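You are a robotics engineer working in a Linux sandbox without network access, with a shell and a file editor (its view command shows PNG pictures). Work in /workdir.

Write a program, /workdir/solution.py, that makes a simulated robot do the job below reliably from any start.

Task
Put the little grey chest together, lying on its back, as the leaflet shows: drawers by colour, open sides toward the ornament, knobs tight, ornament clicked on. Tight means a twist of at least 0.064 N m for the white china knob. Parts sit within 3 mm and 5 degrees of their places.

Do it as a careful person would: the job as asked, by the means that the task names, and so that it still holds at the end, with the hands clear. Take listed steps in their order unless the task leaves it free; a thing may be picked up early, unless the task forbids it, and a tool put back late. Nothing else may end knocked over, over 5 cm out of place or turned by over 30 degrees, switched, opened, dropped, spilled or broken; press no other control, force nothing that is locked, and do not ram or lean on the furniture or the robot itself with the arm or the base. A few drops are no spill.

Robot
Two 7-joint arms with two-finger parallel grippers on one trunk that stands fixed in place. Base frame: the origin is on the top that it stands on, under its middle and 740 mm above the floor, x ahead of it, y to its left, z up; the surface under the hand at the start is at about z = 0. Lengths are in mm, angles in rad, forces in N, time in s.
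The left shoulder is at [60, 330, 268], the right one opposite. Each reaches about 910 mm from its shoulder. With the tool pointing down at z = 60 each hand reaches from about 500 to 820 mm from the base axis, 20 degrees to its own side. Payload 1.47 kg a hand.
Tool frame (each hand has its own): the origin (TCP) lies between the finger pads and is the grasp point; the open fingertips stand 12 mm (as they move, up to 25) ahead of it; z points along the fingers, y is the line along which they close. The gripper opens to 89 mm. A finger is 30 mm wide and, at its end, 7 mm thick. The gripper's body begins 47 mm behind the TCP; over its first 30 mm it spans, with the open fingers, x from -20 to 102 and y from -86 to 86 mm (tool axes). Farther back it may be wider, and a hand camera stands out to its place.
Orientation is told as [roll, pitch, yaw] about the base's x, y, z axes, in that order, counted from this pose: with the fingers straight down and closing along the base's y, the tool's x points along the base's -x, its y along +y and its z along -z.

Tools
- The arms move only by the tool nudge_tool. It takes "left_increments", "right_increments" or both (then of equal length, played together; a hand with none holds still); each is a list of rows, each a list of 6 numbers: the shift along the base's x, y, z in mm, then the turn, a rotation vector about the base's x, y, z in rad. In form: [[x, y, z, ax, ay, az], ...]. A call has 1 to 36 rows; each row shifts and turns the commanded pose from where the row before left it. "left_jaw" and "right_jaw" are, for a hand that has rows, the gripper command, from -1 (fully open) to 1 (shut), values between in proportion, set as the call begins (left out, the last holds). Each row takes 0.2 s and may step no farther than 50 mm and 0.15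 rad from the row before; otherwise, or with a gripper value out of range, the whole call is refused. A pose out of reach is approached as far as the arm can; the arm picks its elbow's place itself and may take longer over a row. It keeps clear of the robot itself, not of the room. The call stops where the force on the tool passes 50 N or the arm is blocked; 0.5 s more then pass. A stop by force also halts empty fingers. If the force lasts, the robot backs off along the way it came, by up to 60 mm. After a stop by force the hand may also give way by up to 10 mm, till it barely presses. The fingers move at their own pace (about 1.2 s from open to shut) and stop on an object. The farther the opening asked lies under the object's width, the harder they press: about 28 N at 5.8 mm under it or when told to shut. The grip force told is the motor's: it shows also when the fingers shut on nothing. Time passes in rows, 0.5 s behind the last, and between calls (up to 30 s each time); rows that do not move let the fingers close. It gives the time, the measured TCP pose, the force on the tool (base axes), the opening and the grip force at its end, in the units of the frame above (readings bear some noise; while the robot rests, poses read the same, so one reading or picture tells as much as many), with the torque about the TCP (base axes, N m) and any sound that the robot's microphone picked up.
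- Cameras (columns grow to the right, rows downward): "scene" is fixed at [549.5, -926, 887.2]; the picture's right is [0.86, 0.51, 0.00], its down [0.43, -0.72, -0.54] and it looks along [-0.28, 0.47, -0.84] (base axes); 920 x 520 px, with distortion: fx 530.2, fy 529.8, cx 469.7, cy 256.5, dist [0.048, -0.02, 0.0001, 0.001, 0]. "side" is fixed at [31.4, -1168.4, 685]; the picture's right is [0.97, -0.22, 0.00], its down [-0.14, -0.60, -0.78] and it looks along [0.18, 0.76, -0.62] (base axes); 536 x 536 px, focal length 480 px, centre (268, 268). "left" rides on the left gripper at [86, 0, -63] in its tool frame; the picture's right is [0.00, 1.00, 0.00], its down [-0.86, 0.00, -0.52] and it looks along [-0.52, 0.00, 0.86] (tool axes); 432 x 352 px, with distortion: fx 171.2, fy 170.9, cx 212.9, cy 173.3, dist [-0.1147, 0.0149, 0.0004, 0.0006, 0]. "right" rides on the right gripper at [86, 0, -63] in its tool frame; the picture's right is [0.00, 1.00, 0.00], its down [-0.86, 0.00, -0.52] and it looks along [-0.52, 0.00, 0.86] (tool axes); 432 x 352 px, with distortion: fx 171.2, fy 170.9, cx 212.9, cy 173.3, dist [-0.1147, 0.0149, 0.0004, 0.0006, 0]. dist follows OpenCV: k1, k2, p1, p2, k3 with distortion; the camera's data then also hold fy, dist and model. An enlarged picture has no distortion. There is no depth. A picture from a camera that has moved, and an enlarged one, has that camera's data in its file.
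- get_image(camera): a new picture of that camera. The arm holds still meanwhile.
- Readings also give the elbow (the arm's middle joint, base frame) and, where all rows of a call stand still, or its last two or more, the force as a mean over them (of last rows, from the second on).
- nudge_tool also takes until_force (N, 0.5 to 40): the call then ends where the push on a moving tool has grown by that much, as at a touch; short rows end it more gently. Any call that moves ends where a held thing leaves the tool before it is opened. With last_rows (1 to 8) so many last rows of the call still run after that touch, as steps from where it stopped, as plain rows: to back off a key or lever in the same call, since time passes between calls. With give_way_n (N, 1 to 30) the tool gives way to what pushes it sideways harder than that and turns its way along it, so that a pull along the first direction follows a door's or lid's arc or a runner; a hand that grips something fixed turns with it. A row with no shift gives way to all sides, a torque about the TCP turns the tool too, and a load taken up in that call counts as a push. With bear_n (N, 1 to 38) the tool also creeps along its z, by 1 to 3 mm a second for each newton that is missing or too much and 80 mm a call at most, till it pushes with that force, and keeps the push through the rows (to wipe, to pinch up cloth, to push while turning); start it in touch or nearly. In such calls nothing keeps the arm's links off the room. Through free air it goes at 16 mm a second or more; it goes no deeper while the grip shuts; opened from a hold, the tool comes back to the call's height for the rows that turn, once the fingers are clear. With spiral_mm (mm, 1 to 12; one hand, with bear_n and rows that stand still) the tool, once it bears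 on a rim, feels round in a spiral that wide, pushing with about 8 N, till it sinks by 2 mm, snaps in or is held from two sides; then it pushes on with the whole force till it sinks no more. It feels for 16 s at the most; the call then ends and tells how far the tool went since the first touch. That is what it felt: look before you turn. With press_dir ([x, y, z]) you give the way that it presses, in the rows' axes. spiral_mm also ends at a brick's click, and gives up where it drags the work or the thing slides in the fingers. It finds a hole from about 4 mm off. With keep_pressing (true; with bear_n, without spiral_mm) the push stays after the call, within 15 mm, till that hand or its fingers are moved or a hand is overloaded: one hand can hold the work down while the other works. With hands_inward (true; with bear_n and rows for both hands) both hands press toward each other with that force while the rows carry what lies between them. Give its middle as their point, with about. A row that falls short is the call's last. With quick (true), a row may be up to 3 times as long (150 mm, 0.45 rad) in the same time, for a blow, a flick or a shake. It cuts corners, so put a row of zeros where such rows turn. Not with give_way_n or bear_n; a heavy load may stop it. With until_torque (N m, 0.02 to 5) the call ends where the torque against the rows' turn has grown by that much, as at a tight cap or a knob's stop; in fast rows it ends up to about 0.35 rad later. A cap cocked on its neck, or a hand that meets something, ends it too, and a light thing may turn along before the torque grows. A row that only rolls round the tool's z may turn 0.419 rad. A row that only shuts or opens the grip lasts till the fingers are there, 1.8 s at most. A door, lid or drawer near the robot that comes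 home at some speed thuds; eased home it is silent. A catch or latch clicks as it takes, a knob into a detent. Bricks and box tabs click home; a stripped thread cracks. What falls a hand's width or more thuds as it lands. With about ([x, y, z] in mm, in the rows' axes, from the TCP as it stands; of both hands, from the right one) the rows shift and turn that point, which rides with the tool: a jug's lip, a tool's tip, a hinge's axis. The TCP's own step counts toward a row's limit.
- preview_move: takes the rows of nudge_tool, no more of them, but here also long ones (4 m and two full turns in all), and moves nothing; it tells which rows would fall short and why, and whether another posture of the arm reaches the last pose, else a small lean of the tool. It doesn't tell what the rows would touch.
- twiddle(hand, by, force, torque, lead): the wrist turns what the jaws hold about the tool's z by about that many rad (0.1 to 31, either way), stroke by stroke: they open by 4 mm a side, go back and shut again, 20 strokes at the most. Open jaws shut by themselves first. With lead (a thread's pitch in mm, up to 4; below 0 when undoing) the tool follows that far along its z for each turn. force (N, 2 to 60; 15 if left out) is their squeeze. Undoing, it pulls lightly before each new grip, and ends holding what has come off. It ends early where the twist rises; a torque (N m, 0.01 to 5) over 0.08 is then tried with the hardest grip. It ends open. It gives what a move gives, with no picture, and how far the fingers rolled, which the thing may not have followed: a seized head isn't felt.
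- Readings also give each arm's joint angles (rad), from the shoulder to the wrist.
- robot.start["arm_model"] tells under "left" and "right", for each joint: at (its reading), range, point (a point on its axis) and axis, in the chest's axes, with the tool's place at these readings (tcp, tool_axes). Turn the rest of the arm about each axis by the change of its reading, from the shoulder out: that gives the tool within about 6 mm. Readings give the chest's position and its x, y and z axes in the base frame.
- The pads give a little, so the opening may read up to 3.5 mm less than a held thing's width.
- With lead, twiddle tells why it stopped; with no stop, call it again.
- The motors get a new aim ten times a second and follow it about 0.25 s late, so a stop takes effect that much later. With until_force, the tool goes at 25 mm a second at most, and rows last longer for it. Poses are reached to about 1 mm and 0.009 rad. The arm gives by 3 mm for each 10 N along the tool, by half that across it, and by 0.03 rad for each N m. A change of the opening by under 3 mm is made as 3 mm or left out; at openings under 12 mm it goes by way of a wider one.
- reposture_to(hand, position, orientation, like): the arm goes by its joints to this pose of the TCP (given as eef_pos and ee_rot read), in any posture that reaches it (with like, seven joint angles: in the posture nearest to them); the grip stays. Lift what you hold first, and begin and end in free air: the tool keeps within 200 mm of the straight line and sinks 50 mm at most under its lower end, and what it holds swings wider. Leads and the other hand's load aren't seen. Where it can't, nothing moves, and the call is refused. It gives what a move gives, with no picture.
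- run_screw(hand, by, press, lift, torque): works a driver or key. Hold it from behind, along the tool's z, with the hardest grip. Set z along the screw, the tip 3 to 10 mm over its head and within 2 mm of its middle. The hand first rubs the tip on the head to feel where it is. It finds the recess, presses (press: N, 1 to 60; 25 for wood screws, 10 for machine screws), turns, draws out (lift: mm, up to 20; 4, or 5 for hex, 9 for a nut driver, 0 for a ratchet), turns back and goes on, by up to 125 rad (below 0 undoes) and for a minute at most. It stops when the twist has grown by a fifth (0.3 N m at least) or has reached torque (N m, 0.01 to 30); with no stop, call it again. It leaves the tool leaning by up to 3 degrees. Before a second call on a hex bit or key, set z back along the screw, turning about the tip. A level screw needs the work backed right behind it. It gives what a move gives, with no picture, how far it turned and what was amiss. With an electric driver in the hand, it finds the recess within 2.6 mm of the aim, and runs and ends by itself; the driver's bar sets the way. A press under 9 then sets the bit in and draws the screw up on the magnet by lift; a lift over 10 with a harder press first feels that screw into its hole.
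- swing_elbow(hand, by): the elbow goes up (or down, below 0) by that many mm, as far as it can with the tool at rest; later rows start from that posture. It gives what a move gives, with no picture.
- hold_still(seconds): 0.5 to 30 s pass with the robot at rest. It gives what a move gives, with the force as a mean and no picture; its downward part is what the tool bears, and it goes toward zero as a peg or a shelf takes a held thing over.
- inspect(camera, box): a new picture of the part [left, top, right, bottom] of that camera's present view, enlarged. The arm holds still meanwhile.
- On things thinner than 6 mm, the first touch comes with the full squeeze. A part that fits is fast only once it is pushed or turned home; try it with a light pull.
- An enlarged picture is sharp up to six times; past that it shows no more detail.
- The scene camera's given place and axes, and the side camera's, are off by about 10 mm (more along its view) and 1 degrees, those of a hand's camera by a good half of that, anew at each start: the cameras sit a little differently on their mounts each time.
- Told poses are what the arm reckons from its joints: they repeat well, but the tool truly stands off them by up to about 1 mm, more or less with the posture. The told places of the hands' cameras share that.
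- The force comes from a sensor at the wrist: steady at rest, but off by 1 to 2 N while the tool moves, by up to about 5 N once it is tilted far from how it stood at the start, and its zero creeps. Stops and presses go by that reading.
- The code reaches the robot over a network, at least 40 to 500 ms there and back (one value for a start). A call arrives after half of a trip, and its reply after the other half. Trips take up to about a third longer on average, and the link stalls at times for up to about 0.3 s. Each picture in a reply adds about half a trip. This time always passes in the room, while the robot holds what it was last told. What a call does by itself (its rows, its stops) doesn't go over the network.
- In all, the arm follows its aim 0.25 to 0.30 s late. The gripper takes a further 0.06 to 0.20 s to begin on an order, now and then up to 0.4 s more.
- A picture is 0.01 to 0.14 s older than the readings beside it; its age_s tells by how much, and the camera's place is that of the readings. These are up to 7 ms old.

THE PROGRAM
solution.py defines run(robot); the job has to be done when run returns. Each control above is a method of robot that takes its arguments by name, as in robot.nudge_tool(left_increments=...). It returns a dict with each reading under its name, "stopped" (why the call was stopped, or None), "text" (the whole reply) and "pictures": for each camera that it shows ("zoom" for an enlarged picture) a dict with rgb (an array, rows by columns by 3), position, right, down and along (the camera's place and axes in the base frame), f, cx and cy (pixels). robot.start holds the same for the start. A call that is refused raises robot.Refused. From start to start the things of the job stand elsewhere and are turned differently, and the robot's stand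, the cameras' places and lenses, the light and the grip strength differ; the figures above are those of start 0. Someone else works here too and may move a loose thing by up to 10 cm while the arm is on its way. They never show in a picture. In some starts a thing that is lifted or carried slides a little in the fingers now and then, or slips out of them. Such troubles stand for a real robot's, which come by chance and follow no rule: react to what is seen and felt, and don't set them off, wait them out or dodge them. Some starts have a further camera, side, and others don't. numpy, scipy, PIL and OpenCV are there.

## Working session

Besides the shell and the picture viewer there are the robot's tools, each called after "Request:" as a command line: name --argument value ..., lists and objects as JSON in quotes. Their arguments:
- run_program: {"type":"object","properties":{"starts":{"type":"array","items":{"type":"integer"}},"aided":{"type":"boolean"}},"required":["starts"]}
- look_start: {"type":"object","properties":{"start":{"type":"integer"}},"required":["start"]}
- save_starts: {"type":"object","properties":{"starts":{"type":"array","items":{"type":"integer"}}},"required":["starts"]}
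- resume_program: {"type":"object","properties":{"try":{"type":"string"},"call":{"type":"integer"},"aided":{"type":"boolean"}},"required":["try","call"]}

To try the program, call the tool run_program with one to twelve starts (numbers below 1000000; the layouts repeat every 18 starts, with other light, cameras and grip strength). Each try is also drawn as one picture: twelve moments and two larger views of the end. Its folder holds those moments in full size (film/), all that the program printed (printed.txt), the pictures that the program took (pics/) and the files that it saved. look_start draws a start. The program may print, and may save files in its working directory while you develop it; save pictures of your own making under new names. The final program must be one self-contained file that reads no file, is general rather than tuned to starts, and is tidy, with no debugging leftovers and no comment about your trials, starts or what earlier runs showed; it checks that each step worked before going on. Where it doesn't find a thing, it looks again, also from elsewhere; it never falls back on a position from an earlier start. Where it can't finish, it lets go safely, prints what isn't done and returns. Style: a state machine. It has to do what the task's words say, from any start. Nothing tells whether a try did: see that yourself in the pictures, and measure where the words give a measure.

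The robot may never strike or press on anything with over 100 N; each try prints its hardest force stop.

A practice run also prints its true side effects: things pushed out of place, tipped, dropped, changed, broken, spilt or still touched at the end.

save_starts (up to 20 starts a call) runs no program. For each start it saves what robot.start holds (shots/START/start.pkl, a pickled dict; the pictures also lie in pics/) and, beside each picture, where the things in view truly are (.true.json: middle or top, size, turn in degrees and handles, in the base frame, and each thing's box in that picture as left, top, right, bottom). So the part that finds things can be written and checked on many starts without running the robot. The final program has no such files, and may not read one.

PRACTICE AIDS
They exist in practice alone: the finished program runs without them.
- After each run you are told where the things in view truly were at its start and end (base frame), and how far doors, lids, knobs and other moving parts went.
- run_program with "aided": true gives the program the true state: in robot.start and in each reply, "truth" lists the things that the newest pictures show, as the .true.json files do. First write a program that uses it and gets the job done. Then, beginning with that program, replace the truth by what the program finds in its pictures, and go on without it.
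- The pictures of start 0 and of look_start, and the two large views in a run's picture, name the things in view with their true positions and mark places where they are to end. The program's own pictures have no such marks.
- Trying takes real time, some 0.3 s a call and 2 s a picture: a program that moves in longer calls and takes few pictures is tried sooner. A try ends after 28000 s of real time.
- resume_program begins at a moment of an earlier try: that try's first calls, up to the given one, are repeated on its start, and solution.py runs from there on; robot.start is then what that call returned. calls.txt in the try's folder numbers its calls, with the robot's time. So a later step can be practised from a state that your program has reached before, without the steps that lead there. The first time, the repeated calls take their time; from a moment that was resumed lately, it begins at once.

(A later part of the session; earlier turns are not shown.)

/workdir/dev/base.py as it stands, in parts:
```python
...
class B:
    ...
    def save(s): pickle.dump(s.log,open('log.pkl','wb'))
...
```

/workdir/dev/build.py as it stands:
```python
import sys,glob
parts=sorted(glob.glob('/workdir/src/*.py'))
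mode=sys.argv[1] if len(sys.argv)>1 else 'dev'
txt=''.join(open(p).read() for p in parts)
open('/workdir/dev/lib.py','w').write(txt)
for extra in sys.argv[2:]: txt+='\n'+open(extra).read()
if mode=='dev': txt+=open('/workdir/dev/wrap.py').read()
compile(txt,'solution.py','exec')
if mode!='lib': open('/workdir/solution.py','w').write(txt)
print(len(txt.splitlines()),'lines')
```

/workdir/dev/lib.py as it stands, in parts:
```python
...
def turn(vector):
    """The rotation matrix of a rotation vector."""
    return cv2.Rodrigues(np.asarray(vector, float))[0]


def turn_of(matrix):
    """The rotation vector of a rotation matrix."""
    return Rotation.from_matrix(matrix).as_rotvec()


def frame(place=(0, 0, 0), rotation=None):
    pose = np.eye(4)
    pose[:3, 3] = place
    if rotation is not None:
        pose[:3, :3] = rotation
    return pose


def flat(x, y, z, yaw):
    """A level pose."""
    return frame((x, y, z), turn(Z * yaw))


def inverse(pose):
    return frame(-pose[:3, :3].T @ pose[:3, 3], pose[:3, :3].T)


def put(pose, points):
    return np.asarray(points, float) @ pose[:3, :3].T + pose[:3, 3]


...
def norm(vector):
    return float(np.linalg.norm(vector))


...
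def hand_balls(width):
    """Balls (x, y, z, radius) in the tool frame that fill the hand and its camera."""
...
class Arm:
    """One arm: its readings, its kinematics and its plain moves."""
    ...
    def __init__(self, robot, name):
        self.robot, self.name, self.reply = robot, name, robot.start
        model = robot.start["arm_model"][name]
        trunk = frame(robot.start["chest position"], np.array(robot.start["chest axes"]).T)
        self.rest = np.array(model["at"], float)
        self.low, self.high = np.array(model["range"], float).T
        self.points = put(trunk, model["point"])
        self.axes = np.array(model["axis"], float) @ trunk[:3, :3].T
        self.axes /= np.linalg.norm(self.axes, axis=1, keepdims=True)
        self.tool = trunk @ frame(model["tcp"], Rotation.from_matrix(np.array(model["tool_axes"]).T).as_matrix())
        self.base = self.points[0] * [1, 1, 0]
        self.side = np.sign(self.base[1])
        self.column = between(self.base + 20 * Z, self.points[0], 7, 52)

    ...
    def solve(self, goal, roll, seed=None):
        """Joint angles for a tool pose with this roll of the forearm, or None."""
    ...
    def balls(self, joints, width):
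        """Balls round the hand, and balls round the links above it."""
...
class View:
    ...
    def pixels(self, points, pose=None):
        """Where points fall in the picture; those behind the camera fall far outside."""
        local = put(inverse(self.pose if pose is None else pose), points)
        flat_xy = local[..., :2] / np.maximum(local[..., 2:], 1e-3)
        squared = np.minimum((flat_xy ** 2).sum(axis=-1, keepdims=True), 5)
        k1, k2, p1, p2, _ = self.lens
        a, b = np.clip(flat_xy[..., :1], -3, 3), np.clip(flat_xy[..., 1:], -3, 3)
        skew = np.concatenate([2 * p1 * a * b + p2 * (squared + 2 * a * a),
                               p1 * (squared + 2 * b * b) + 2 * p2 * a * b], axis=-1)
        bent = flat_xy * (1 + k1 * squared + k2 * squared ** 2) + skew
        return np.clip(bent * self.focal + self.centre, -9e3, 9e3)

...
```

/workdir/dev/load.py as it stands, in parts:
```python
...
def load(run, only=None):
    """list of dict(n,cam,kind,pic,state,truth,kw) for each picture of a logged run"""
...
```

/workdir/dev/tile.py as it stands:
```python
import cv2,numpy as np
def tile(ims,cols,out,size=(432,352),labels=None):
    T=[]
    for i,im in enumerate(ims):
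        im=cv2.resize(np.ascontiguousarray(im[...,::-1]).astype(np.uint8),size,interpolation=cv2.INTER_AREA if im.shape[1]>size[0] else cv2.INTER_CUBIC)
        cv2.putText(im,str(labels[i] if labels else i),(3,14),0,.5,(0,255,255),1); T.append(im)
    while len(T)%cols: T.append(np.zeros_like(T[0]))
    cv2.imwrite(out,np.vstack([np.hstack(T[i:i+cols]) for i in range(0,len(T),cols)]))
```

View /workdir/v/a.png

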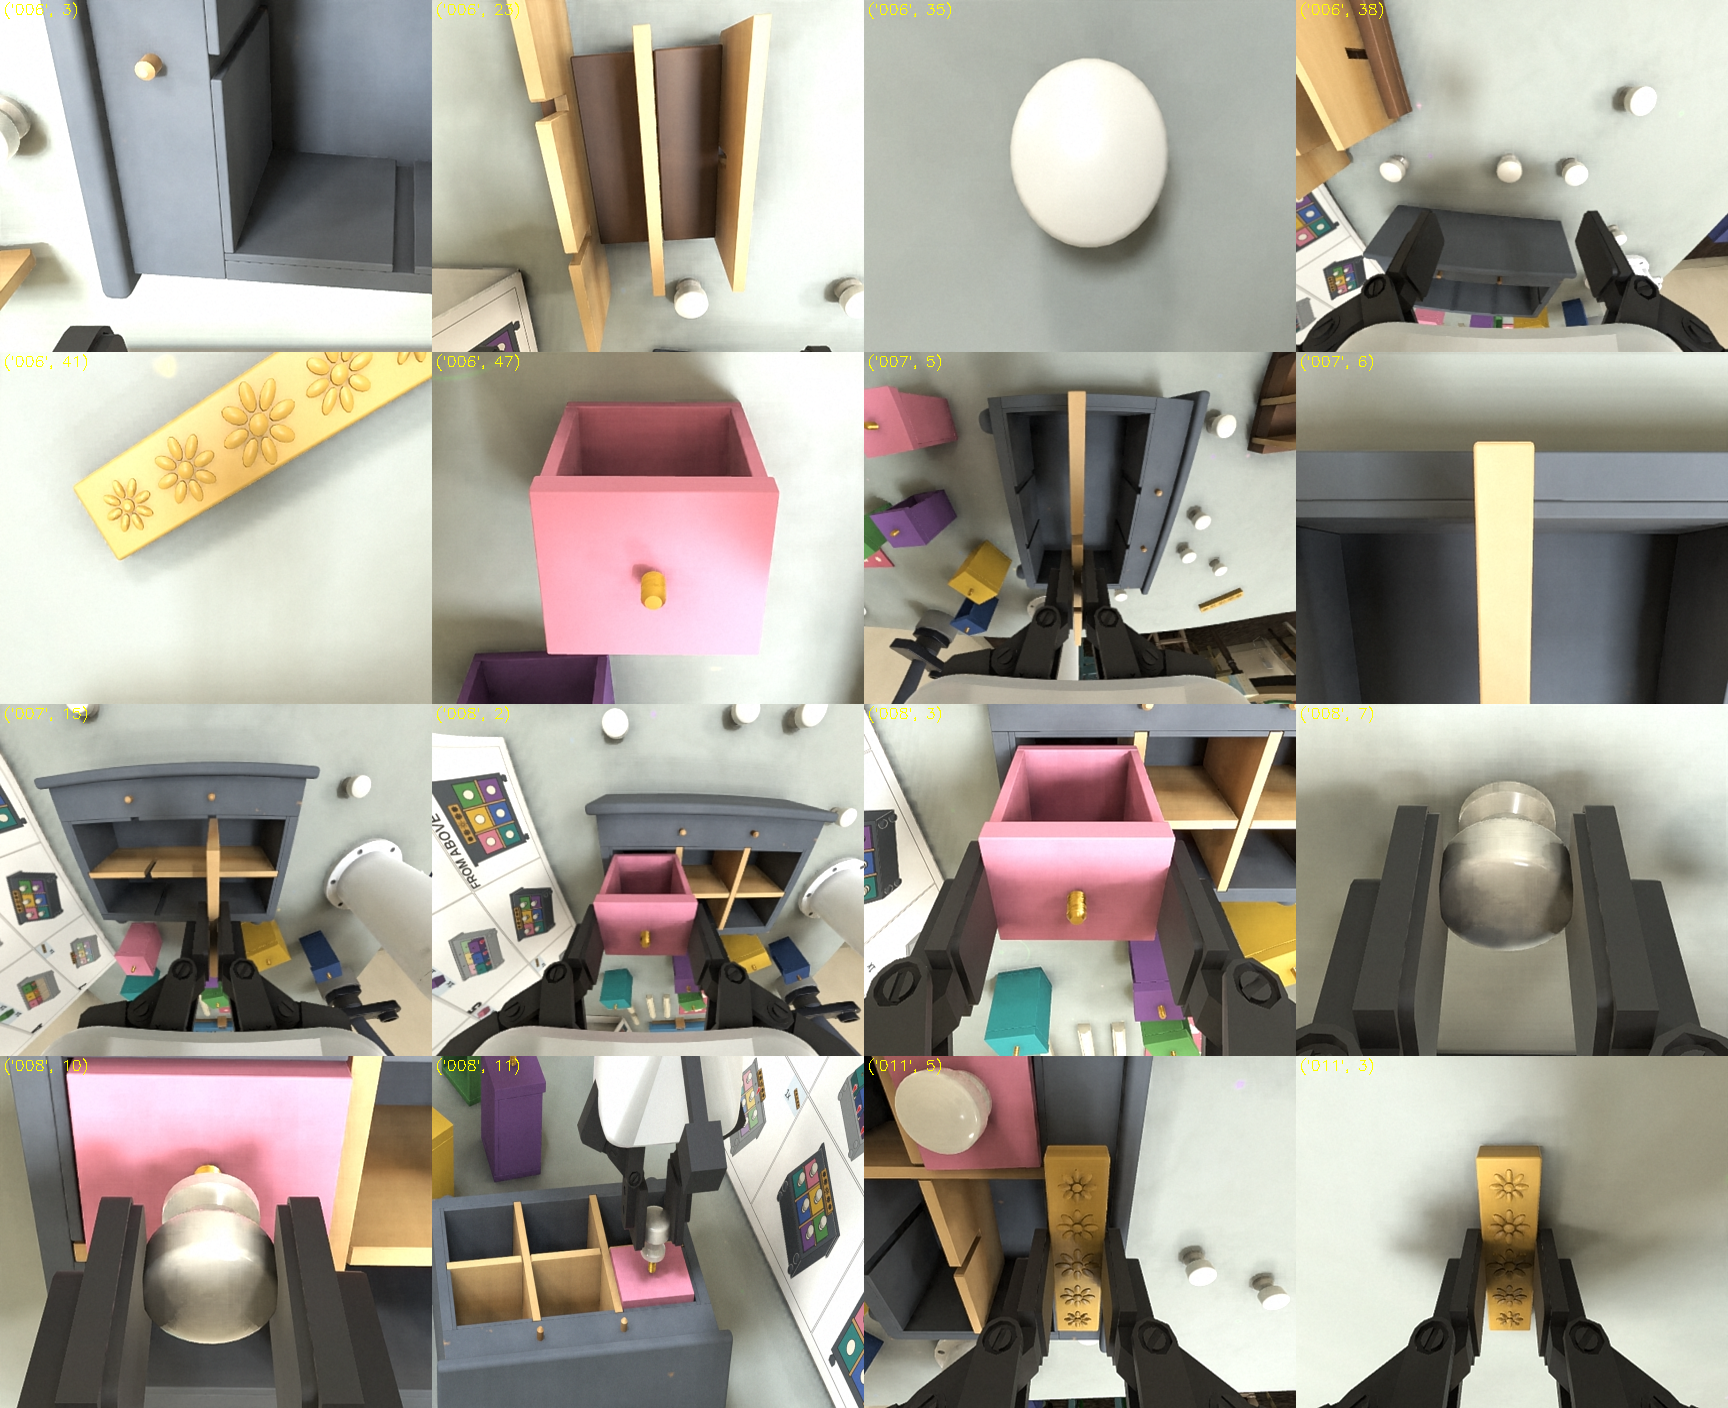

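```bash
cd /workdir; cat > src/15_shapes.py <<'E'


# ---------------------------------------------------------------- the parts and the leaflet's plan

@dataclass
class Shape:
    """A part's form, with its origin under its middle as it stands in the finished chest."""
    boxes: list                                   # (low, high) corners of its solid pieces
    lines: list = field(default_factory=list)     # the ends of its straight edges
    rounds: list = field(default_factory=list)    # points on its convex, round pieces

    def __post_init__(self):
        self.boxes = np.array(self.boxes, float)
        self.lines = np.array(self.lines, float).reshape(-1, 2, 3)
        self.low, self.high = self.boxes[:, 0].min(axis=0), self.boxes[:, 1].max(axis=0)
        self.middle = (self.low + self.high) / 2
        self.corners = np.array(list(itertools.product(*zip(self.low, self.high))))


def chain(*points):
    return list(zip(points, points[1:]))


def mirrored(lines, axis=0):
    return lines + [np.array(line, float) * (1 - 2 * np.eye(3)[axis]) for line in lines]


def prism(outline, half):
    """The edges of a board with this (x, z) outline, which is mirrored in x."""
    face = chain(*[(x, half, z) for x, z in outline])
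    return mirrored(mirrored(face, 1) + [((x, -half, z), (x, half, z)) for x, z in outline if x])


def lathe(profile, x=0.0, y=0.0):
    angles = np.arange(72) * math.tau / 72
    return np.array([(x + radius * math.cos(a), y + radius * math.sin(a), z) for z, radius in profile for a in angles])


RIM, FLOOR, FRONT = 71.0, 5.0, 75.0
PEGS = (33.0, 70.0)
CHEST = Shape(
    boxes=[((-104, -66, 0), (104, 86, FLOOR)), ((-104, -66, 0), (104, -53, RIM)), ((-104, 53, 0), (104, 86, RIM)),
           ((-104, -66, 0), (-93, 86, RIM)), ((93, -66, 0), (104, 86, RIM)), ((-111, 86, 0), (111, 94, 78))],
    lines=mirrored(
        mirrored(chain((0, 53, RIM), (28.5, 53, RIM), (28.5, 53, FLOOR))
                 + chain((35.5, 53, FLOOR), (35.5, 53, RIM), (93, 53, RIM), (93, 3.5, RIM), (93, 3.5, FLOOR)), 1)
        + chain((0, -66, RIM), (104, -66, RIM), (104, 86, RIM))
        + chain((104, -66, RIM), (104, -66, 0), (104, 86, 0))),
    rounds=[lathe([(RIM, 2.5), (77, 2.5), (78, 1.5)], side * PEGS[0], PEGS[1]) for side in (-1, 1)])
LONG_DIVIDER = Shape(
    boxes=[((-95.25, -3, 0), (95.25, 3, 33)), ((-28.5, -3, 0), (28.5, 3, 66)),
           ((-95.25, -3, 0), (-35.5, 3, 66)), ((35.5, -3, 0), (95.25, 3, 66))],
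    lines=prism([(0, 0), (95.25, 0), (95.25, 66), (35.5, 66), (35.5, 33), (28.5, 33), (28.5, 66), (0, 66)], 3))
SHORT_DIVIDER = Shape(
    boxes=[((-55.25, -3, 33), (55.25, 3, 66)), ((-55.25, -3, 0), (-3.5, 3, 66)), ((3.5, -3, 0), (55.25, 3, 66))],
    lines=prism([(0, 33), (3.5, 33), (3.5, 0), (55.25, 0), (55.25, 66), (0, 66)], 3))
DRAWER = Shape(
    boxes=[((-28.25, -24.25, 62), (28.25, 24.25, 70)), ((-28.25, -24.25, 0), (28.25, 21.25, 62))],
    lines=mirrored(
        chain((0, -24.25, 70), (28.25, -24.25, 70), (28.25, 24.25, 70), (0, 24.25, 70))
        + chain((28.25, 24.25, 70), (28.25, 24.25, 62), (0, 24.25, 62))
        + chain((28.25, -24.25, 70), (28.25, -24.25, 0), (28.25, 21.25, 0), (0, 21.25, 0))
        + chain((28.25, 21.25, 0), (28.25, 21.25, 62)) + chain((0, -24.25, 0), (28.25, -24.25, 0))
        + chain((0, 21.25, 4), (24.25, 21.25, 4), (24.25, 21.25, 62))),
    rounds=[lathe([(70, 3), (78, 3), (79, 2)])])
KNOB = Shape(
    boxes=[((-12, -12, 0), (12, 12, 25))],
    rounds=[lathe([(12, 8), (15, 12), (21, 12), (24, 9), (25, 4)]), lathe([(0, 9.5), (4, 9.5)])])
ORNAMENT = Shape(
    boxes=[((-49.75, -10.7, 0), (49.75, 10.7, 11))],
    lines=prism([(0, 0), (49.75, 0), (49.75, 11), (0, 11)], 10.7))
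E
cat > src/35_fit.py <<'E'


# ---------------------------------------------------------------- fitting a shape to its edges

STANDING = np.array([7, 7, 1.5, 0.004, 0.004, 0.14])    # how far off a standing thing's guessed pose may be
MOUNT_SLACK = np.array([5, 5, 5, 0.015, 0.015, 0.015])
POSE_SLACK = np.array([0.3, 0.3, 0.3, 0.001, 0.001, 0.001])


def hidden(points, eye, shape):
    """Which points, given in a shape's frame, the shape hides from the eye."""
    if not len(shape.lines):
        steps = points[:, None] + np.arange(2.0, 30)[:, None] * unit(eye - points)[:, None]
        head = shape.rounds[0][::72]
        reach = np.interp(steps[..., 2], head[:, 2], head[:, 0] - 0.3, left=-1, right=-1)
        return (np.hypot(steps[..., 0], steps[..., 1]) < reach).any(axis=1)
    ray = np.where(abs(eye - points) < 1e-9, 1e-9, eye - points)
    covered = np.zeros(len(points), bool)
    for low, high in shape.boxes:
        one, other = (low + 0.2 - points) / ray, (high - 0.2 - points) / ray
        enters, leaves = np.minimum(one, other).max(axis=1), np.maximum(one, other).min(axis=1)
        covered |= (leaves > np.maximum(enters, 0)) & (enters < 1)
    return covered


def outline(view, camera, shape, pose, others):
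    """Points on a shape's visible edges, in its frame, and the edges' directions there."""
    eye = put(inverse(pose), camera[:3, 3])
    spacing = max(5 * norm(eye - shape.middle) / view.focal[0], 0.5)
    points, tangents = [], []
    for start, end in shape.lines:
        count = int(norm(end - start) / spacing)
        if count:
            points.append(start + np.outer((np.arange(count) + 0.5) / count, end - start))
            tangents.append(np.tile(unit(end - start), (count, 1)))
    for body in shape.rounds:
        pixels = view.pixels(put(pose, body), camera).astype(np.float32)
        loop = cv2.convexHull(pixels, returnPoints=False).ravel()
        loop = np.r_[loop, loop[0]]
        run = np.r_[0, np.cumsum(np.linalg.norm(np.diff(pixels[loop], axis=0), axis=1))]
        marks = np.linspace(0, run[-1], int(np.clip(run[-1] / 4, 12, 150)), endpoint=False)
        ring = np.stack([np.interp(marks, run, values) for values in body[loop].T], axis=1)
        points.append(ring)
        tangents.append(unit(np.roll(ring, -1, axis=0) - np.roll(ring, 1, axis=0)))
    points, tangents = np.vstack(points), np.vstack(tangents)
    places = put(pose, points)
    seen = view.sees(places, 5) & ~hidden(points, eye, shape)
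    for other, other_pose in others:
        back = inverse(other_pose)
        seen &= ~hidden(put(back, places), put(back, camera[:3, 3]), other)
    return points[seen], tangents[seen]


class Edges:
    """A shape's edges as one view should show them, and how they move with each small change."""

    def __init__(self, view, camera, shape, pose, others, hinge):
        self.view = view
        points, tangents = outline(view, camera, shape, pose, others)
        places = put(pose, points)
        self.pixels = view.pixels(places, camera)
        slopes = np.stack([view.pixels(places + 0.01 * axis, camera) - self.pixels for axis in np.eye(3)], axis=2) * 100
        self.along = unit(np.einsum("nij,nj->ni", slopes, tangents @ pose[:3, :3].T))
        self.across = self.along[:, ::-1] * [-1, 1]
        pull = np.einsum("ni,nij->nj", self.across, slopes)
        self.scale = np.linalg.norm(pull, axis=1)
        self.by_pose, self.by_camera = (
            sign * np.hstack([pull @ at[:3, :3], np.cross(put(inverse(at), places), pull @ at[:3, :3])])
            for sign, at in ((1, hinge), (-1, camera)))

    def strength(self, offsets):
        """The picture's contrast across each edge, at these offsets in pixels from it."""
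        line = self.pixels[:, None] + self.across[:, None] * offsets[..., None]
        change = 0
        for aside in (-1.5, 0, 1.5):
            at = line + aside * self.along[:, None]
            for axis, gradient in enumerate(self.view.gradients):
                change = change + self.view.sample(at, gradient, cv2.INTER_CUBIC) * self.across[:, axis, None, None]
        return np.linalg.norm(change, axis=2) / (3 * self.view.grain)

    def nearest(self, reach):
        """The offset of the likeliest true edge within so many mm, and how clear that edge is."""
        span = np.maximum(reach * self.scale, 2.0)[:, None]
        steps = np.linspace(-1, 1, 25)
        contrast = self.strength(span * steps)
        peaks = (contrast[:, 1:-1] > contrast[:, :-2]) & (contrast[:, 1:-1] >= contrast[:, 2:])
        merit = np.sqrt(contrast[:, 1:-1]) * peaks * np.exp(-1.5 * steps[1:-1] ** 2)
        best, each = merit.argmax(axis=1) + 1, np.arange(len(contrast))
        before, at, after = (contrast[each, best + k] for k in (-1, 0, 1))
        fraction = np.clip(0.5 * (before - after) / np.minimum(before - 2 * at + after, -1e-9), -1, 1)
        return span[:, 0] * (steps[best] + fraction / 12), np.clip(at / 2 - 0.5, 0, 1) * (merit.max(axis=1) > 0)


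def twist(change):
    return frame(change[:3], turn(change[3:]))


def best_shift(all_edges, slack, size):
    """Tries a grid of shifts and turns in the three loosest directions and returns the best one."""
    extent = slack * [1, 1, 1, size, size, size]
    loose = [i for i in np.argsort(-extent)[:3] if extent[i] > 2]
    grid = np.zeros((15 ** len(loose), 6))
    grid[:, loose] = np.array(list(itertools.product(np.linspace(-1.4, 1.4, 15), repeat=len(loose)))) * slack[loose]
    reach, merit = 2.5 * extent.max(), np.zeros(len(grid))
    for edges in all_edges:
        contrast = edges.strength(edges.scale[:, None] * np.linspace(-reach, reach, 121))
        peaks = (contrast >= ndimage.maximum_filter1d(contrast, 3, axis=1)) * np.clip(contrast / 4 - 0.25, 0, 1)
        peaks = np.minimum(ndimage.gaussian_filter1d(peaks, 3.5, axis=1) * 8.8, 1)
        some = np.arange(len(peaks))[::len(peaks) // 400 + 1]
        moved = grid @ (edges.by_pose[some] / edges.scale[some, None]).T
        merit += peaks[some, np.clip(np.rint(moved / reach * 60 + 60), 0, 120).astype(int)].sum(axis=1)
    return grid[np.argmax(merit * (1 - 0.01 * ((grid / slack) ** 2).sum(axis=1)))]


@dataclass
class Fit:
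    pose: np.ndarray
    support: float = 0.0       # the share of the visible edges that the pictures bear out
    count: int = 0             # how many edge points were visible
    worst: float = 0.0         # the support in the worst view
    mount: np.ndarray = None

    @property
    def evidence(self):
        return (self.support - 0.45) * self.count


def fit(views, shape, guess, slack=STANDING, others=(), hinge=None, calibrate=False):
    """Moves a shape from a guess till its edges lie on those in the views.

    `slack` tells how far it may shift along and turn about the axes of `hinge`.
    With `calibrate`, the mount of the views' camera is fitted too.
    """
    hinge = frame(put(guess, shape.middle)) if hinge is None else hinge
    held = inverse(hinge) @ guess
    spread = np.concatenate([slack] + ([MOUNT_SLACK] + [POSE_SLACK] * len(views) if calibrate else []))
    state, size = np.zeros(len(spread)), norm((shape.high - shape.low)[:2]) / 2

    def edges_now():
        moved, found = hinge @ twist(state[:6]), []
        for i, view in enumerate(views):
            camera = view.pose @ twist(state[6:12] + state[12 + 6 * i:18 + 6 * i]) if calibrate else view.pose
            edges = Edges(view, camera, shape, moved @ held, others, moved)
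            edges.index = i
            found += [edges] if len(edges.pixels) >= 6 else []
        return found

    state[:6] = best_shift(edges_now(), slack, size) if not calibrate else 0
    result = Fit(guess)
    for reach in (8, 6, 4, 3, 2, 1.5, 1, 1) if calibrate else (2.5, 1.5, 1, 0.8):
        slopes, offsets, clear, noise = [], [], [], []
        for edges in edges_now():
            slope = np.zeros((len(edges.pixels), len(state)))
            slope[:, :6] = edges.by_pose
            if calibrate:
                slope[:, 6:12] = slope[:, 12 + 6 * edges.index:18 + 6 * edges.index] = edges.by_camera
            slopes.append(slope)
            for found, value in zip((offsets, clear), edges.nearest(reach)):
                found.append(value)
            noise.append(np.hypot(0.35, 0.12 * edges.scale))
        if not slopes:
            return Fit(guess)
        borne = [np.mean(np.minimum(2 * c, 1) * (abs(o) < 2.5 * n)) for o, c, n in zip(offsets, clear, noise)]
        counts = [len(o) for o in offsets]
        slope, offset, clear, noise = np.vstack(slopes), *map(np.concatenate, (offsets, clear, noise))
        step = np.zeros(len(state))
        for _ in range(6):
            weight = 0.2 * clear / noise ** 2 / (1 + ((offset - slope @ step) / (noise * (1 + reach))) ** 2) ** 2
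            normal = slope.T @ (slope * weight[:, None]) + np.diag(spread ** -2.0)
            step = np.linalg.solve(normal, slope.T @ (weight * offset) - state / spread ** 2)
        state += step
        result = Fit(hinge @ twist(state[:6]) @ held, np.average(borne, weights=counts), sum(counts), min(borne))
    result.mount = views[0].mount @ twist(state[6:12]) if calibrate else None
    return result
E
cat >> src/10_geom.py <<'E'


def unit(vectors):
    return vectors / np.maximum(np.linalg.norm(vectors, axis=-1, keepdims=True), 1e-9)
E
cat > src/30_view.py <<'E'


# ---------------------------------------------------------------- pictures

class View:
    """One picture of a hand camera; `mount` corrects the camera's told pose."""

    def __init__(self, picture, mount, robot_balls):
        axes = Rotation.from_matrix(np.array([picture["right"], picture["down"], picture["along"]]).T)
        self.told, self.mount = frame(picture["position"], axes.as_matrix()), mount
        self.focal = np.array([picture["f"], picture.get("fy", picture["f"])], float)
        self.centre = np.array([picture["cx"], picture["cy"]], float)
        self.lens = np.array(picture["dist"] if picture.get("dist") is not None else np.zeros(5), float)
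        self.image = cv2.GaussianBlur(np.asarray(picture["rgb"], np.float32), (0, 0), 0.7)
        self.size = np.array(self.image.shape[1::-1])
        self.gradients = [cv2.Scharr(self.image, cv2.CV_32F, dx, 1 - dx, scale=1 / 32) for dx in (1, 0)]
        self.grain = max(1.0, 1.3 * float(np.median(np.linalg.norm(self.gradients[0], axis=2))))
        self.range = self.range_to(robot_balls)

    @property
    def pose(self):
        return self.told @ self.mount

    def pixels(self, points, pose=None):
        """Where points fall in the picture; those behind the camera fall far outside."""
        local = put(inverse(self.pose if pose is None else pose), points)
        ideal = local[..., :2] / np.maximum(local[..., 2:], 1e-3)
        squared = np.minimum((ideal ** 2).sum(axis=-1, keepdims=True), 5)
        k1, k2, p1, p2, _ = self.lens
        a, b = np.clip(ideal[..., :1], -3, 3), np.clip(ideal[..., 1:], -3, 3)
        skew = np.concatenate([2 * p1 * a * b + p2 * (squared + 2 * a * a),
                               p1 * (squared + 2 * b * b) + 2 * p2 * a * b], axis=-1)
        bent = ideal * (1 + k1 * squared + k2 * squared ** 2) + skew
        return np.clip(bent * self.focal + self.centre, -9e3, 9e3)

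    def rays(self, pixels):
        matrix = np.array([[self.focal[0], 0, self.centre[0]], [0, self.focal[1], self.centre[1]], [0, 0, 1]])
        ideal = cv2.undistortPoints(np.asarray(pixels, float).reshape(-1, 1, 2), matrix, self.lens)[:, 0]
        return unit(np.c_[ideal, np.ones(len(ideal))]) @ self.pose[:3, :3].T

    def range_to(self, balls):
        """For every fourth pixel, how far the view is free of the robot."""
        grid = np.stack(np.meshgrid(np.arange(0, self.size[0], 4), np.arange(0, self.size[1], 4)), axis=-1)
        rays, to_balls = self.rays(grid + 1.5), balls[:, :3] - self.pose[:3, 3]
        ahead = rays @ to_balls.T
        hit = (ahead > balls[:, 3]) & ((to_balls ** 2).sum(axis=1) - ahead ** 2 < (balls[:, 3] + 1) ** 2)
        return np.where(hit, ahead - balls[:, 3] / 2, 1e4).min(axis=1).reshape(grid.shape[:2])

    def sees(self, points, border=2):
        pixels = self.pixels(points)
        inside = ((pixels >= border) & (pixels <= self.size - 1 - border)).all(axis=-1)
        column, row = np.moveaxis(np.clip(pixels, 0, self.size - 1).astype(int) // 4, -1, 0)
        return inside & (np.linalg.norm(points - self.pose[:3, 3], axis=-1) < self.range[row, column])

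    def sample(self, pixels, image=None, method=cv2.INTER_LINEAR):
        return cv2.remap(self.image if image is None else image, np.asarray(pixels, np.float32), None, method,
                         borderMode=cv2.BORDER_REPLICATE)
E
python dev/build.py lib; cat > dev/util.py <<'E'
from load import *
import lib
from lib import *
from tile import tile
import pickle,time
class _R:
    def __init__(s,st): s.start=st
def arms_at(start,state):
    A=[Arm(_R(start),n) for n in('left','right')]
    for a in A: a.reply=state
    return A
def balls_at(start,state):
    out=[]
    for a in arms_at(start,state):
        h,l=a.balls(a.joints,a.width); h=hand_balls(a.width); h[:,:3]=put(a.pose,h[:,:3]); out+=[h[2:],l,a.column]
    return np.vstack(out)
def mkview(e,mount=np.eye(4),start=None):
    return View(e['pic'],mount,balls_at(start or e['start'],e['state']))
def draw(v,items,k=2,others=(),crop=None):
    im=cv2.resize(np.clip(v.image,0,255).astype(np.uint8),None,fx=k,fy=k,interpolation=cv2.INTER_CUBIC)
    allu=[]
    for shape,pose in items:
        E=Edges(v,v.pose,shape,pose,[o for o in others if o[1] is not pose],pose)
        if not len(E.pixels): continue
        o,c=E.nearest(.8); ok=(c>.25)&(abs(o)<2.5*np.hypot(.35,.12*E.scale)); allu.append(E.pixels)
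        for u,g in zip(E.pixels,ok): cv2.circle(im,tuple(int(x) for x in ((u+.5)*k-.5)*16),20,(0,255,0) if g else (255,0,0),-1,cv2.LINE_AA,4)
    if crop and allu:
        u=np.vstack(allu)*k; c=(u.min(0)+u.max(0))/2; h=max((u.max(0)-u.min(0)).max()/2+15,60)
        im=cv2.getRectSubPix(im,(int(h*2.45),int(h*2)),tuple(c))
    return im
def pstr(T): return f'{T[:3,3].round(2)} rot {Rotation.from_matrix(T[:3,:3]).as_euler("xyz").round(4)}'
def mstr(M): return f'{M[:3,3].round(2)} {(turn_of(M[:3,:3])*1e3).round(1)}'
E
cd dev; cat > t2.py <<'E'
from util import *
st=pickle.load(open('../shots/6/start.pkl','rb'))
L=pickle.load(open('../runs/006_start6/log.pkl','rb'))
V=[mkview(e,start=st) for e in L if e['tag']=='chest']
print([round(v.grain,1) for v in V])
g=flat(321,-406,0,np.radians(175))@frame((0,-7,0))
t=time.time(); f=fit(V,CHEST,g,STANDING*[1,1,.3,1,1,1],calibrate=True); print(time.time()-t,f.support,f.count,f.worst,pstr(f.pose),mstr(f.mount))
for v in V:
    v.mount=f.mount
for i,v in enumerate(V):
    t=time.time(); r=fit([v],CHEST,f.pose@flat(4,-3,0,.05)); print(i,int(v.focal[0]),round(r.support,2),r.count,(inverse(f.pose)@r.pose)[:3,3].round(2),(turn_of((inverse(f.pose)@r.pose)[:3,:3])*1e3).round(1),round(time.time()-t,2))
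np.save('m6.npy',f.mount)
tile([draw(V[i],[(CHEST,f.pose)]) for i in (0,3,5,12)],2,'../v/a.png',(864,704))
E
python t2.py
```

```text
536 lines
[1.9, 1.8, 1.1, 1.1, 1.1, 1.1, 1.9, 1.3, 1.0, 1.0, 1.1, 1.0, 2.0, 1.6, 1.6, 1.1, 1.8, 1.1, 2.1, 1.6, 2.0, 1.3]
1.3696255683898926 0.9157632457213325 7441 0.7740878767054165 [ 3.2081e+02 -3.9904e+02  5.0000e-02] rot [-1.4000e-03  1.4000e-03  3.0524e+00] [ 0.4  -1.77  3.6 ] [-18.5  -4.9  -0.2]
0 171 0.84 275 [0.2  0.25 0.03] [-0.1  0.2 -0.5] 0.04
1 289 0.89 426 [ 0.21 -0.06  0.08] [ 0.  -0.5  0. ] 0.06
2 647 1.0 373 [ 0.25 -0.01  0.73] [0.6 0.5 0.1] 0.07
3 638 0.79 322 [-2.91 -0.33 -3.03] [ 2.2  2.1 -1.3] 0.05
4 488 0.99 174 [-0.18 -0.46 -0.45] [ 0.6 -0.1  2.3] 0.04
5 518 0.78 121 [ 2.31 -1.19 -0.33] [-0.1  0.2 53. ] 0.03
6 171 0.91 358 [-0.23  0.29 -0.23] [ 0.3  1.1 -0.1] 0.05
7 289 0.95 534 [-0.01  0.21 -0.07] [ 1.3 -1.3  0.3] 0.07
8 621 1.0 304 [0.4  0.21 0.58] [-0.1 -2.   0.5] 0.06
9 491 0.93 190 [ 0.15 -0.1   0.13] [-1.   0.2 -0.1] 0.04
10 628 1.0 312 [0.1  0.07 0.17] [ 1.1  0.8 -1.1] 0.06
11 501 0.71 195 [ 2.52 -1.56  0.02] [-4.6  0.3 50.3] 0.04
12 171 0.84 278 [ 0.01 -0.34 -0.37] [-1.2  1.7 -1.9] 0.04
13 288 0.95 427 [-0.14 -0.09 -0.02] [-1.   0.7 -0. ] 0.06
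14 171 0.92 358 [ 0.24  0.   -0.21] [ 0.6  0.  -0.3] 0.05
15 290 0.96 460 [-0.   -0.09  0.07] [-0.6 -0.3  0.4] 0.06
16 171 0.78 212 [ 0.23 -0.11 -0.55] [0.4 0.2 0.4] 0.04
17 463 0.95 519 [-0.21  0.2   0.1 ] [-0.1  0.   0.6] 0.07
18 171 0.83 244 [-0.05 -0.24 -0.35] [ 0.8  1.4 -0.3] 0.04
19 463 0.59 477 [ 0.87 -0.86 -0.49] [ 7.7  3.4 13.1] 0.06
20 171 0.76 212 [-0.31  0.04 -0.44] [0.2 0.9 0.1] 0.03
21 463 0.97 504 [0.29 0.   0.17] [ 2.4 -0.2 -0.3] 0.06
```

View /workdir/v/a.png

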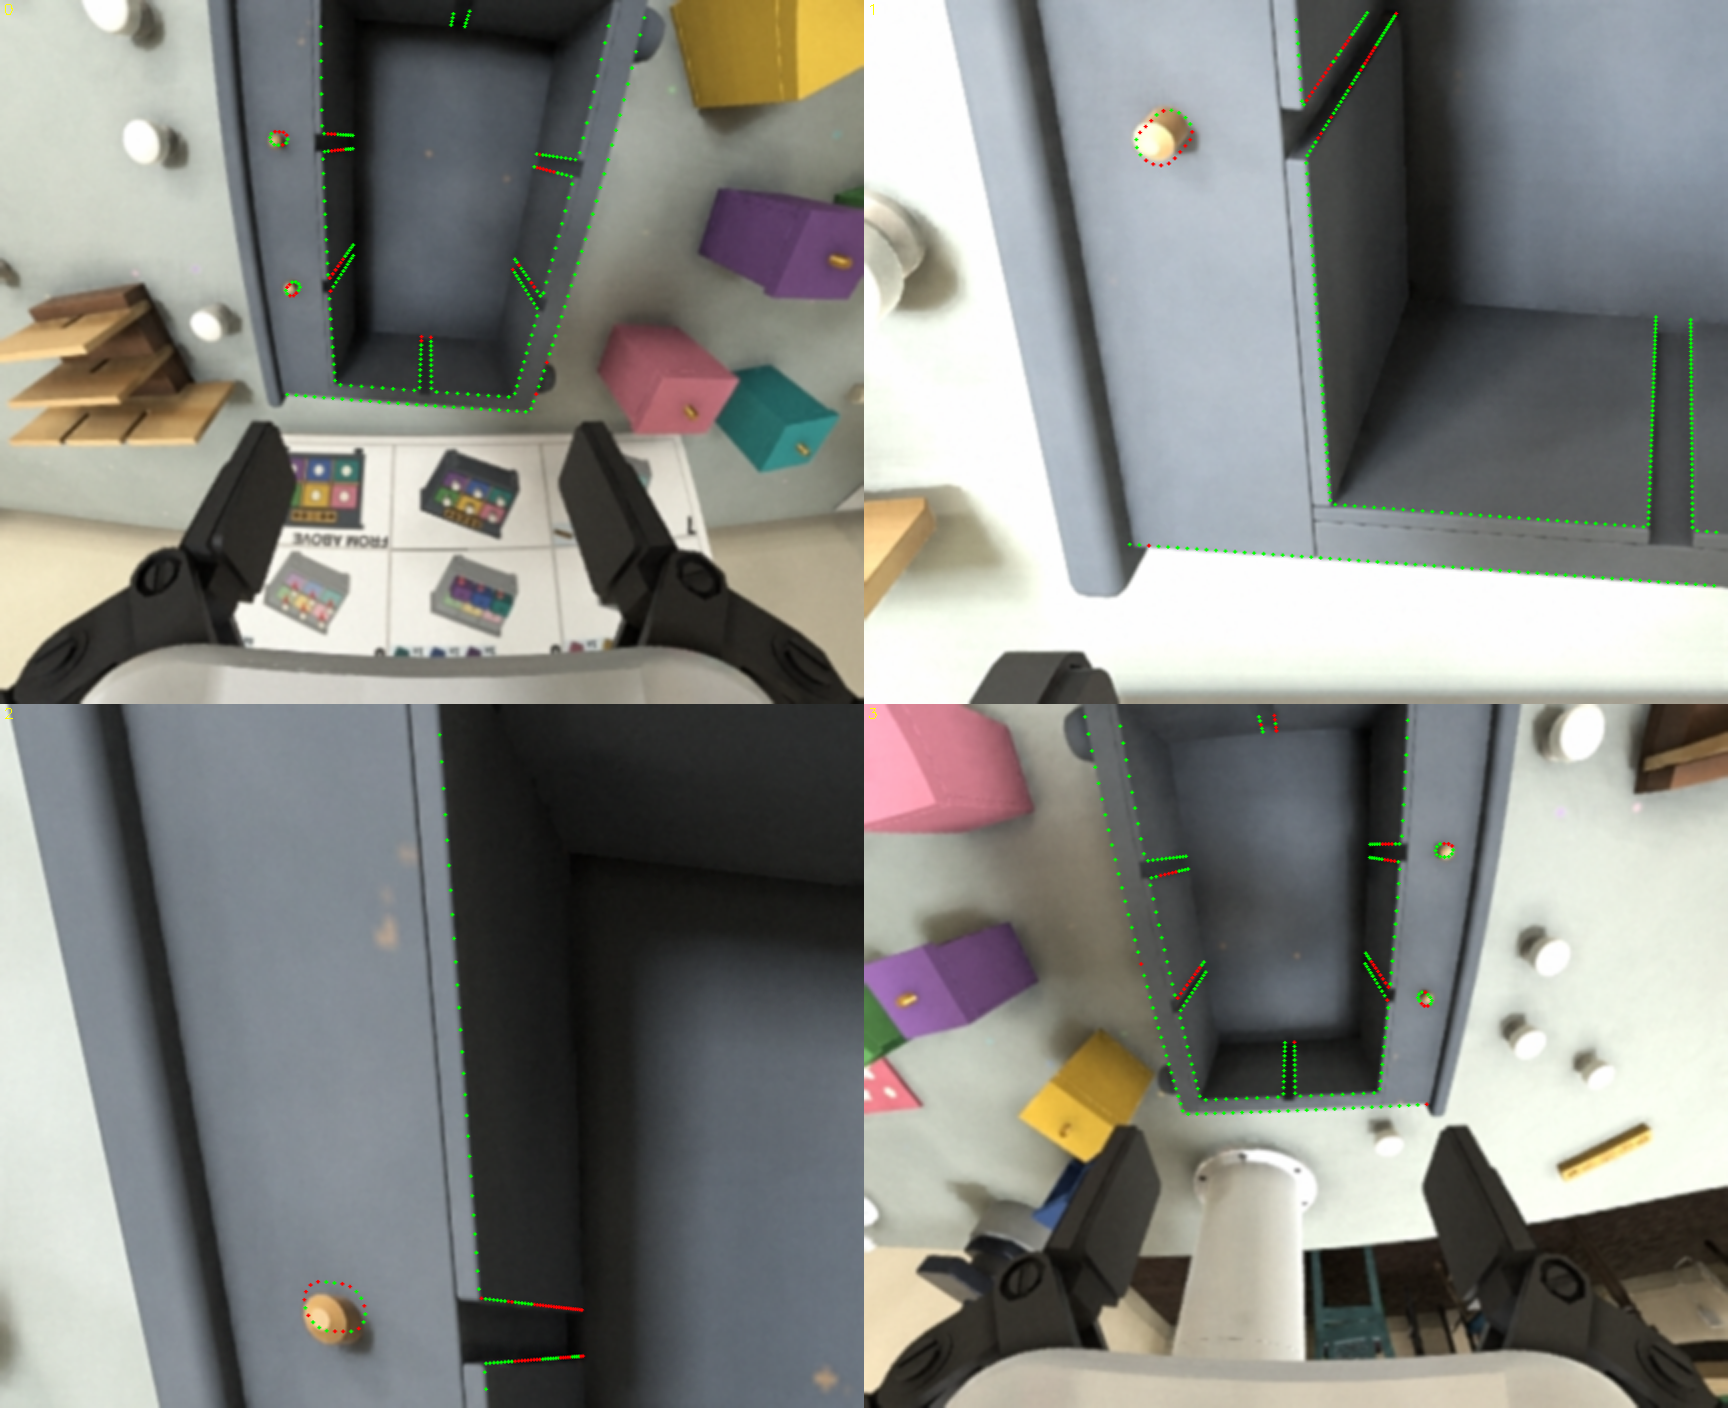

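```bash
cd /workdir; python - <<'E'
import re
s=open('src/35_fit.py').read()
a=s.index('def outline(');b=s.index('    points, tangents = np.vstack(points)')
s=s[:a]+'''def spread_along(path, pixels, least):
    """Points along a path, five pixels apart in the picture."""
    run = np.r_[0, np.cumsum(np.linalg.norm(np.diff(pixels, axis=0), axis=1))]
    count = int(np.clip(run[-1] / 5, least, 250))
    marks = (np.arange(count) + 0.5) * run[-1] / max(count, 1)
    return np.stack([np.interp(marks, run, values) for values in path.T], axis=1)


def outline(view, camera, shape, pose, others):
    """Points on a shape's visible edges, in its frame, and the edges' directions there."""
    eye = put(inverse(pose), camera[:3, 3])
    points, tangents = [], []
    paths = np.linspace(shape.lines[:, 0], shape.lines[:, 1], 9, axis=1)
    for path, pixels in zip(paths, view.pixels(put(pose, paths), camera)):
        points.append(spread_along(path, pixels, 0))
        tangents.append(np.tile(unit(path[-1] - path[0]), (len(points[-1]), 1)))
    for body in shape.rounds:
        pixels = view.pixels(put(pose, body), camera).astype(np.float32)
        loop = cv2.convexHull(pixels, returnPoints=False).ravel()
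        loop = np.r_[loop, loop[0]]
        points.append(spread_along(body[loop], pixels[loop], 10))
        tangents.append(unit(np.roll(points[-1], -1, axis=0) - np.roll(points[-1], 1, axis=0)))
'''+s[b:]
open('src/35_fit.py','w').write(s)
E
python dev/build.py lib; cd dev; cat > t3.py <<'E'
from util import *
from scipy.optimize import minimize
st=pickle.load(open('../shots/6/start.pkl','rb'))
L=pickle.load(open('../runs/006_start6/log.pkl','rb'))
M=np.load('m6.npy')
def refine(V,poses,make,x0,names,others=lambda i:(),it=6):
    x=np.array(x0,float)
    for k in range(it):
        # residuals by nearest edges, slopes by finite differences through nearest model pixel
        A=[];b=[];w=[]
        for i,(v,p) in enumerate(zip(V,poses)):
            sh,dp=make(x); E=Edges(v,v.pose,sh,p@dp,others(i),p)
            if len(E.pixels)<3: continue
            o,c=E.nearest(1.5 if k<3 else .7); J=[]
            for j in range(len(x)):
                y=x.copy();y[j]+=.2; s2,d2=make(y); E2=Edges(v,v.pose,s2,p@d2,others(i),p)
                D=E2.pixels[None]-E.pixels[:,None]; m=(np.linalg.norm(D,axis=2)+20*(1-abs(E.along@E2.along.T))).argmin(1)
                d=D[np.arange(len(m)),m]; nn=E.across+E2.across[m]*np.sign((E.across*E2.across[m]).sum(1))[:,None]
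                J.append(np.where(np.linalg.norm(d,axis=1)<5,(d*unit(nn)).sum(1)/.2,0))
            n=np.hypot(.35,.12*E.scale); A.append(np.array(J).T);b.append(o);w.append(c/n**2/(1+(o/n/2)**2)**2)
        A=np.vstack(A);b=np.concatenate(b);w=np.concatenate(w)
        N=A.T@(A*w[:,None])+np.eye(len(x))*3; x+=np.linalg.solve(N,A.T@(w*b))
    print(' '.join(f'{n}={v:.2f}({s:.2f})' for n,v,s in zip(names.split(),x,np.sqrt(np.diag(np.linalg.inv(N))))))
    return x
if __name__=='__main__':
    V=[mkview(e,M,st) for e in L if e['tag']=='chest']
    g=flat(320.8,-399,0,3.0524); poses=[fit([v],CHEST,g,np.array([.7,.7,.5,.002,.002,.003])).pose for v in V]
    def ch(x):
        ix,iy,ox,oy,z,gw=x[:6]
        return Shape(CHEST.boxes+[[0,0,0],[0,0,z-71]],mirrored(mirrored(chain((0, iy, z), (32-gw, iy, z), (32-gw, iy, FLOOR))+ chain((32+gw, iy, FLOOR), (32+gw, iy, z), (ix, iy, z), (ix, gw, z), (ix, gw, FLOOR)), 1)+ chain((0, -oy, z), (ox, -oy, z), (ox, 86, z))+ chain((ox, -oy, z), (ox, -oy, 0), (ox, 86, 0))),[]),np.eye(4)
    refine(V,poses,ch,[93,53,104,66,71,3.5],'ix iy ox oy z gw')
    def peg(x): return Shape(CHEST.boxes,[((0,0,0),(0,0,1))],[lathe([(RIM,x[2]),(x[3],x[2]),(x[4],x[5])],s*x[0],x[1]) for s in(-1,1)]),np.eye(4)
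    x=refine(V,poses,peg,[32,70,2.5,77,78,1.5],'px py r z1 z2 r2')
    ims=[draw(V[i],[(peg(x)[0],poses[i])],3,crop=1) for i in (3,5,17,19)]
    V=[mkview(e,M,st) for e in L if e['tag']=='knob']; g=flat(276,-570,0,0)
    f=fit(V,KNOB,g,np.array([3,3,.3,.001,.001,.001])); print(f.support,pstr(f.pose))
    def kn(x): return Shape(KNOB.boxes,[],[lathe([(x[2],8),(x[3],x[4]),(x[5],x[4]),(x[6],10),(25,4)]),lathe([(0,x[7]),(x[8],x[7])])]),frame((x[0],x[1],0))
    x=refine(V,[f.pose]*len(V),kn,[0,0,12,15,12,21,24,9.5,4],'x y z0 z1 r z2 z3 rf zf')
    ims+=[draw(V[i],[(kn(x)[0],f.pose@kn(x)[1])],2,crop=1) for i in (1,3,5)]
    V=[mkview(e,M,st) for e in L if e['tag']=='drawer']; g=flat(432,-235,0,np.radians(-92))
    f=fit(V,DRAWER,g,STANDING*[1,1,.3,1,1,1]); print(f.support,pstr(f.pose))
    def dr(x):
        hx,hy,z,zp,yb,xi,zb,r,zs=x
        return Shape([((-hx,-hy,zp),(hx,hy,z)),((-hx,-hy,0),(hx,yb,zp))],mirrored(chain((0, -hy, z), (hx, -hy, z), (hx, hy, z), (0, hy, z))+ chain((hx, hy, z), (hx, hy, zp), (0, hy, zp))+ chain((hx, -hy, z), (hx, -hy, 0), (hx, yb, 0), (0, yb, 0))+ chain((hx, yb, 0), (hx, yb, zp)) + chain((0, -hy, 0), (hx, -hy, 0))+ chain((0, yb, zb), (xi, yb, zb), (xi, yb, zp))),[lathe([(z,r),(zs-1,r),(zs,2)])]),np.eye(4)
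    x=refine(V,[fit([v],DRAWER,f.pose,np.array([.5,.5,.3,.001,.001,.002])).pose for v in V],dr,[28.25,24.25,70,62,21.25,24.25,4,3,79],'hx hy z zp yb xi zb r zs')
    ims+=[draw(V[i],[(dr(x)[0],f.pose)],2,crop=1) for i in (1,3,5)]
    ims+=[np.clip(e['pic']['rgb'],0,255) for e in L if e['tag']=='orn'][::2]
    for e in L:
        if e['tag']=='orn': print(e['state']['right_eef_pos'],e['state']['right_ee_rot'])
    tile(ims,4,'../v/a.png')
E
python t3.py
```

```text
539 lines
ix=93.10(0.01) iy=53.01(0.00) ox=103.96(0.01) oy=66.00(0.01) z=70.99(0.01) gw=3.52(0.01)
px=32.01(0.02) py=70.41(0.02) r=2.44(0.02) z1=76.65(0.14) z2=77.60(0.29) r2=1.96(0.18)
0.8333491727179811 [ 274.91 -569.62    0.64] rot [0. 0. 0.]
x=0.04(0.01) y=-0.05(0.01) z0=12.00(0.58) z1=13.23(0.05) r=11.84(0.01) z2=21.53(0.05) z3=23.90(0.06) rf=9.43(0.02) zf=4.56(0.53)
0.8782078435214039 [ 4.3101e+02 -2.3476e+02  3.1000e-01] rot [-4.0000e-04  1.8000e-03 -1.6078e+00]
hx=28.25(0.01) hy=24.24(0.01) z=69.98(0.02) zp=61.97(0.05) yb=21.22(0.02) xi=24.43(0.03) zb=4.06(0.11) r=2.95(0.03) zs=78.76(0.08)
[130.4, -715.6, 85.0] [0.002, -0.009, 0.002]
[130.4, -715.6, 85.0] [0.002, -0.009, 0.002]
[70.6, -715.7, 85.7] [0.0, 0.002, -1.501]
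[70.6, -715.7, 85.7] [0.0, 0.002, -1.501]
```

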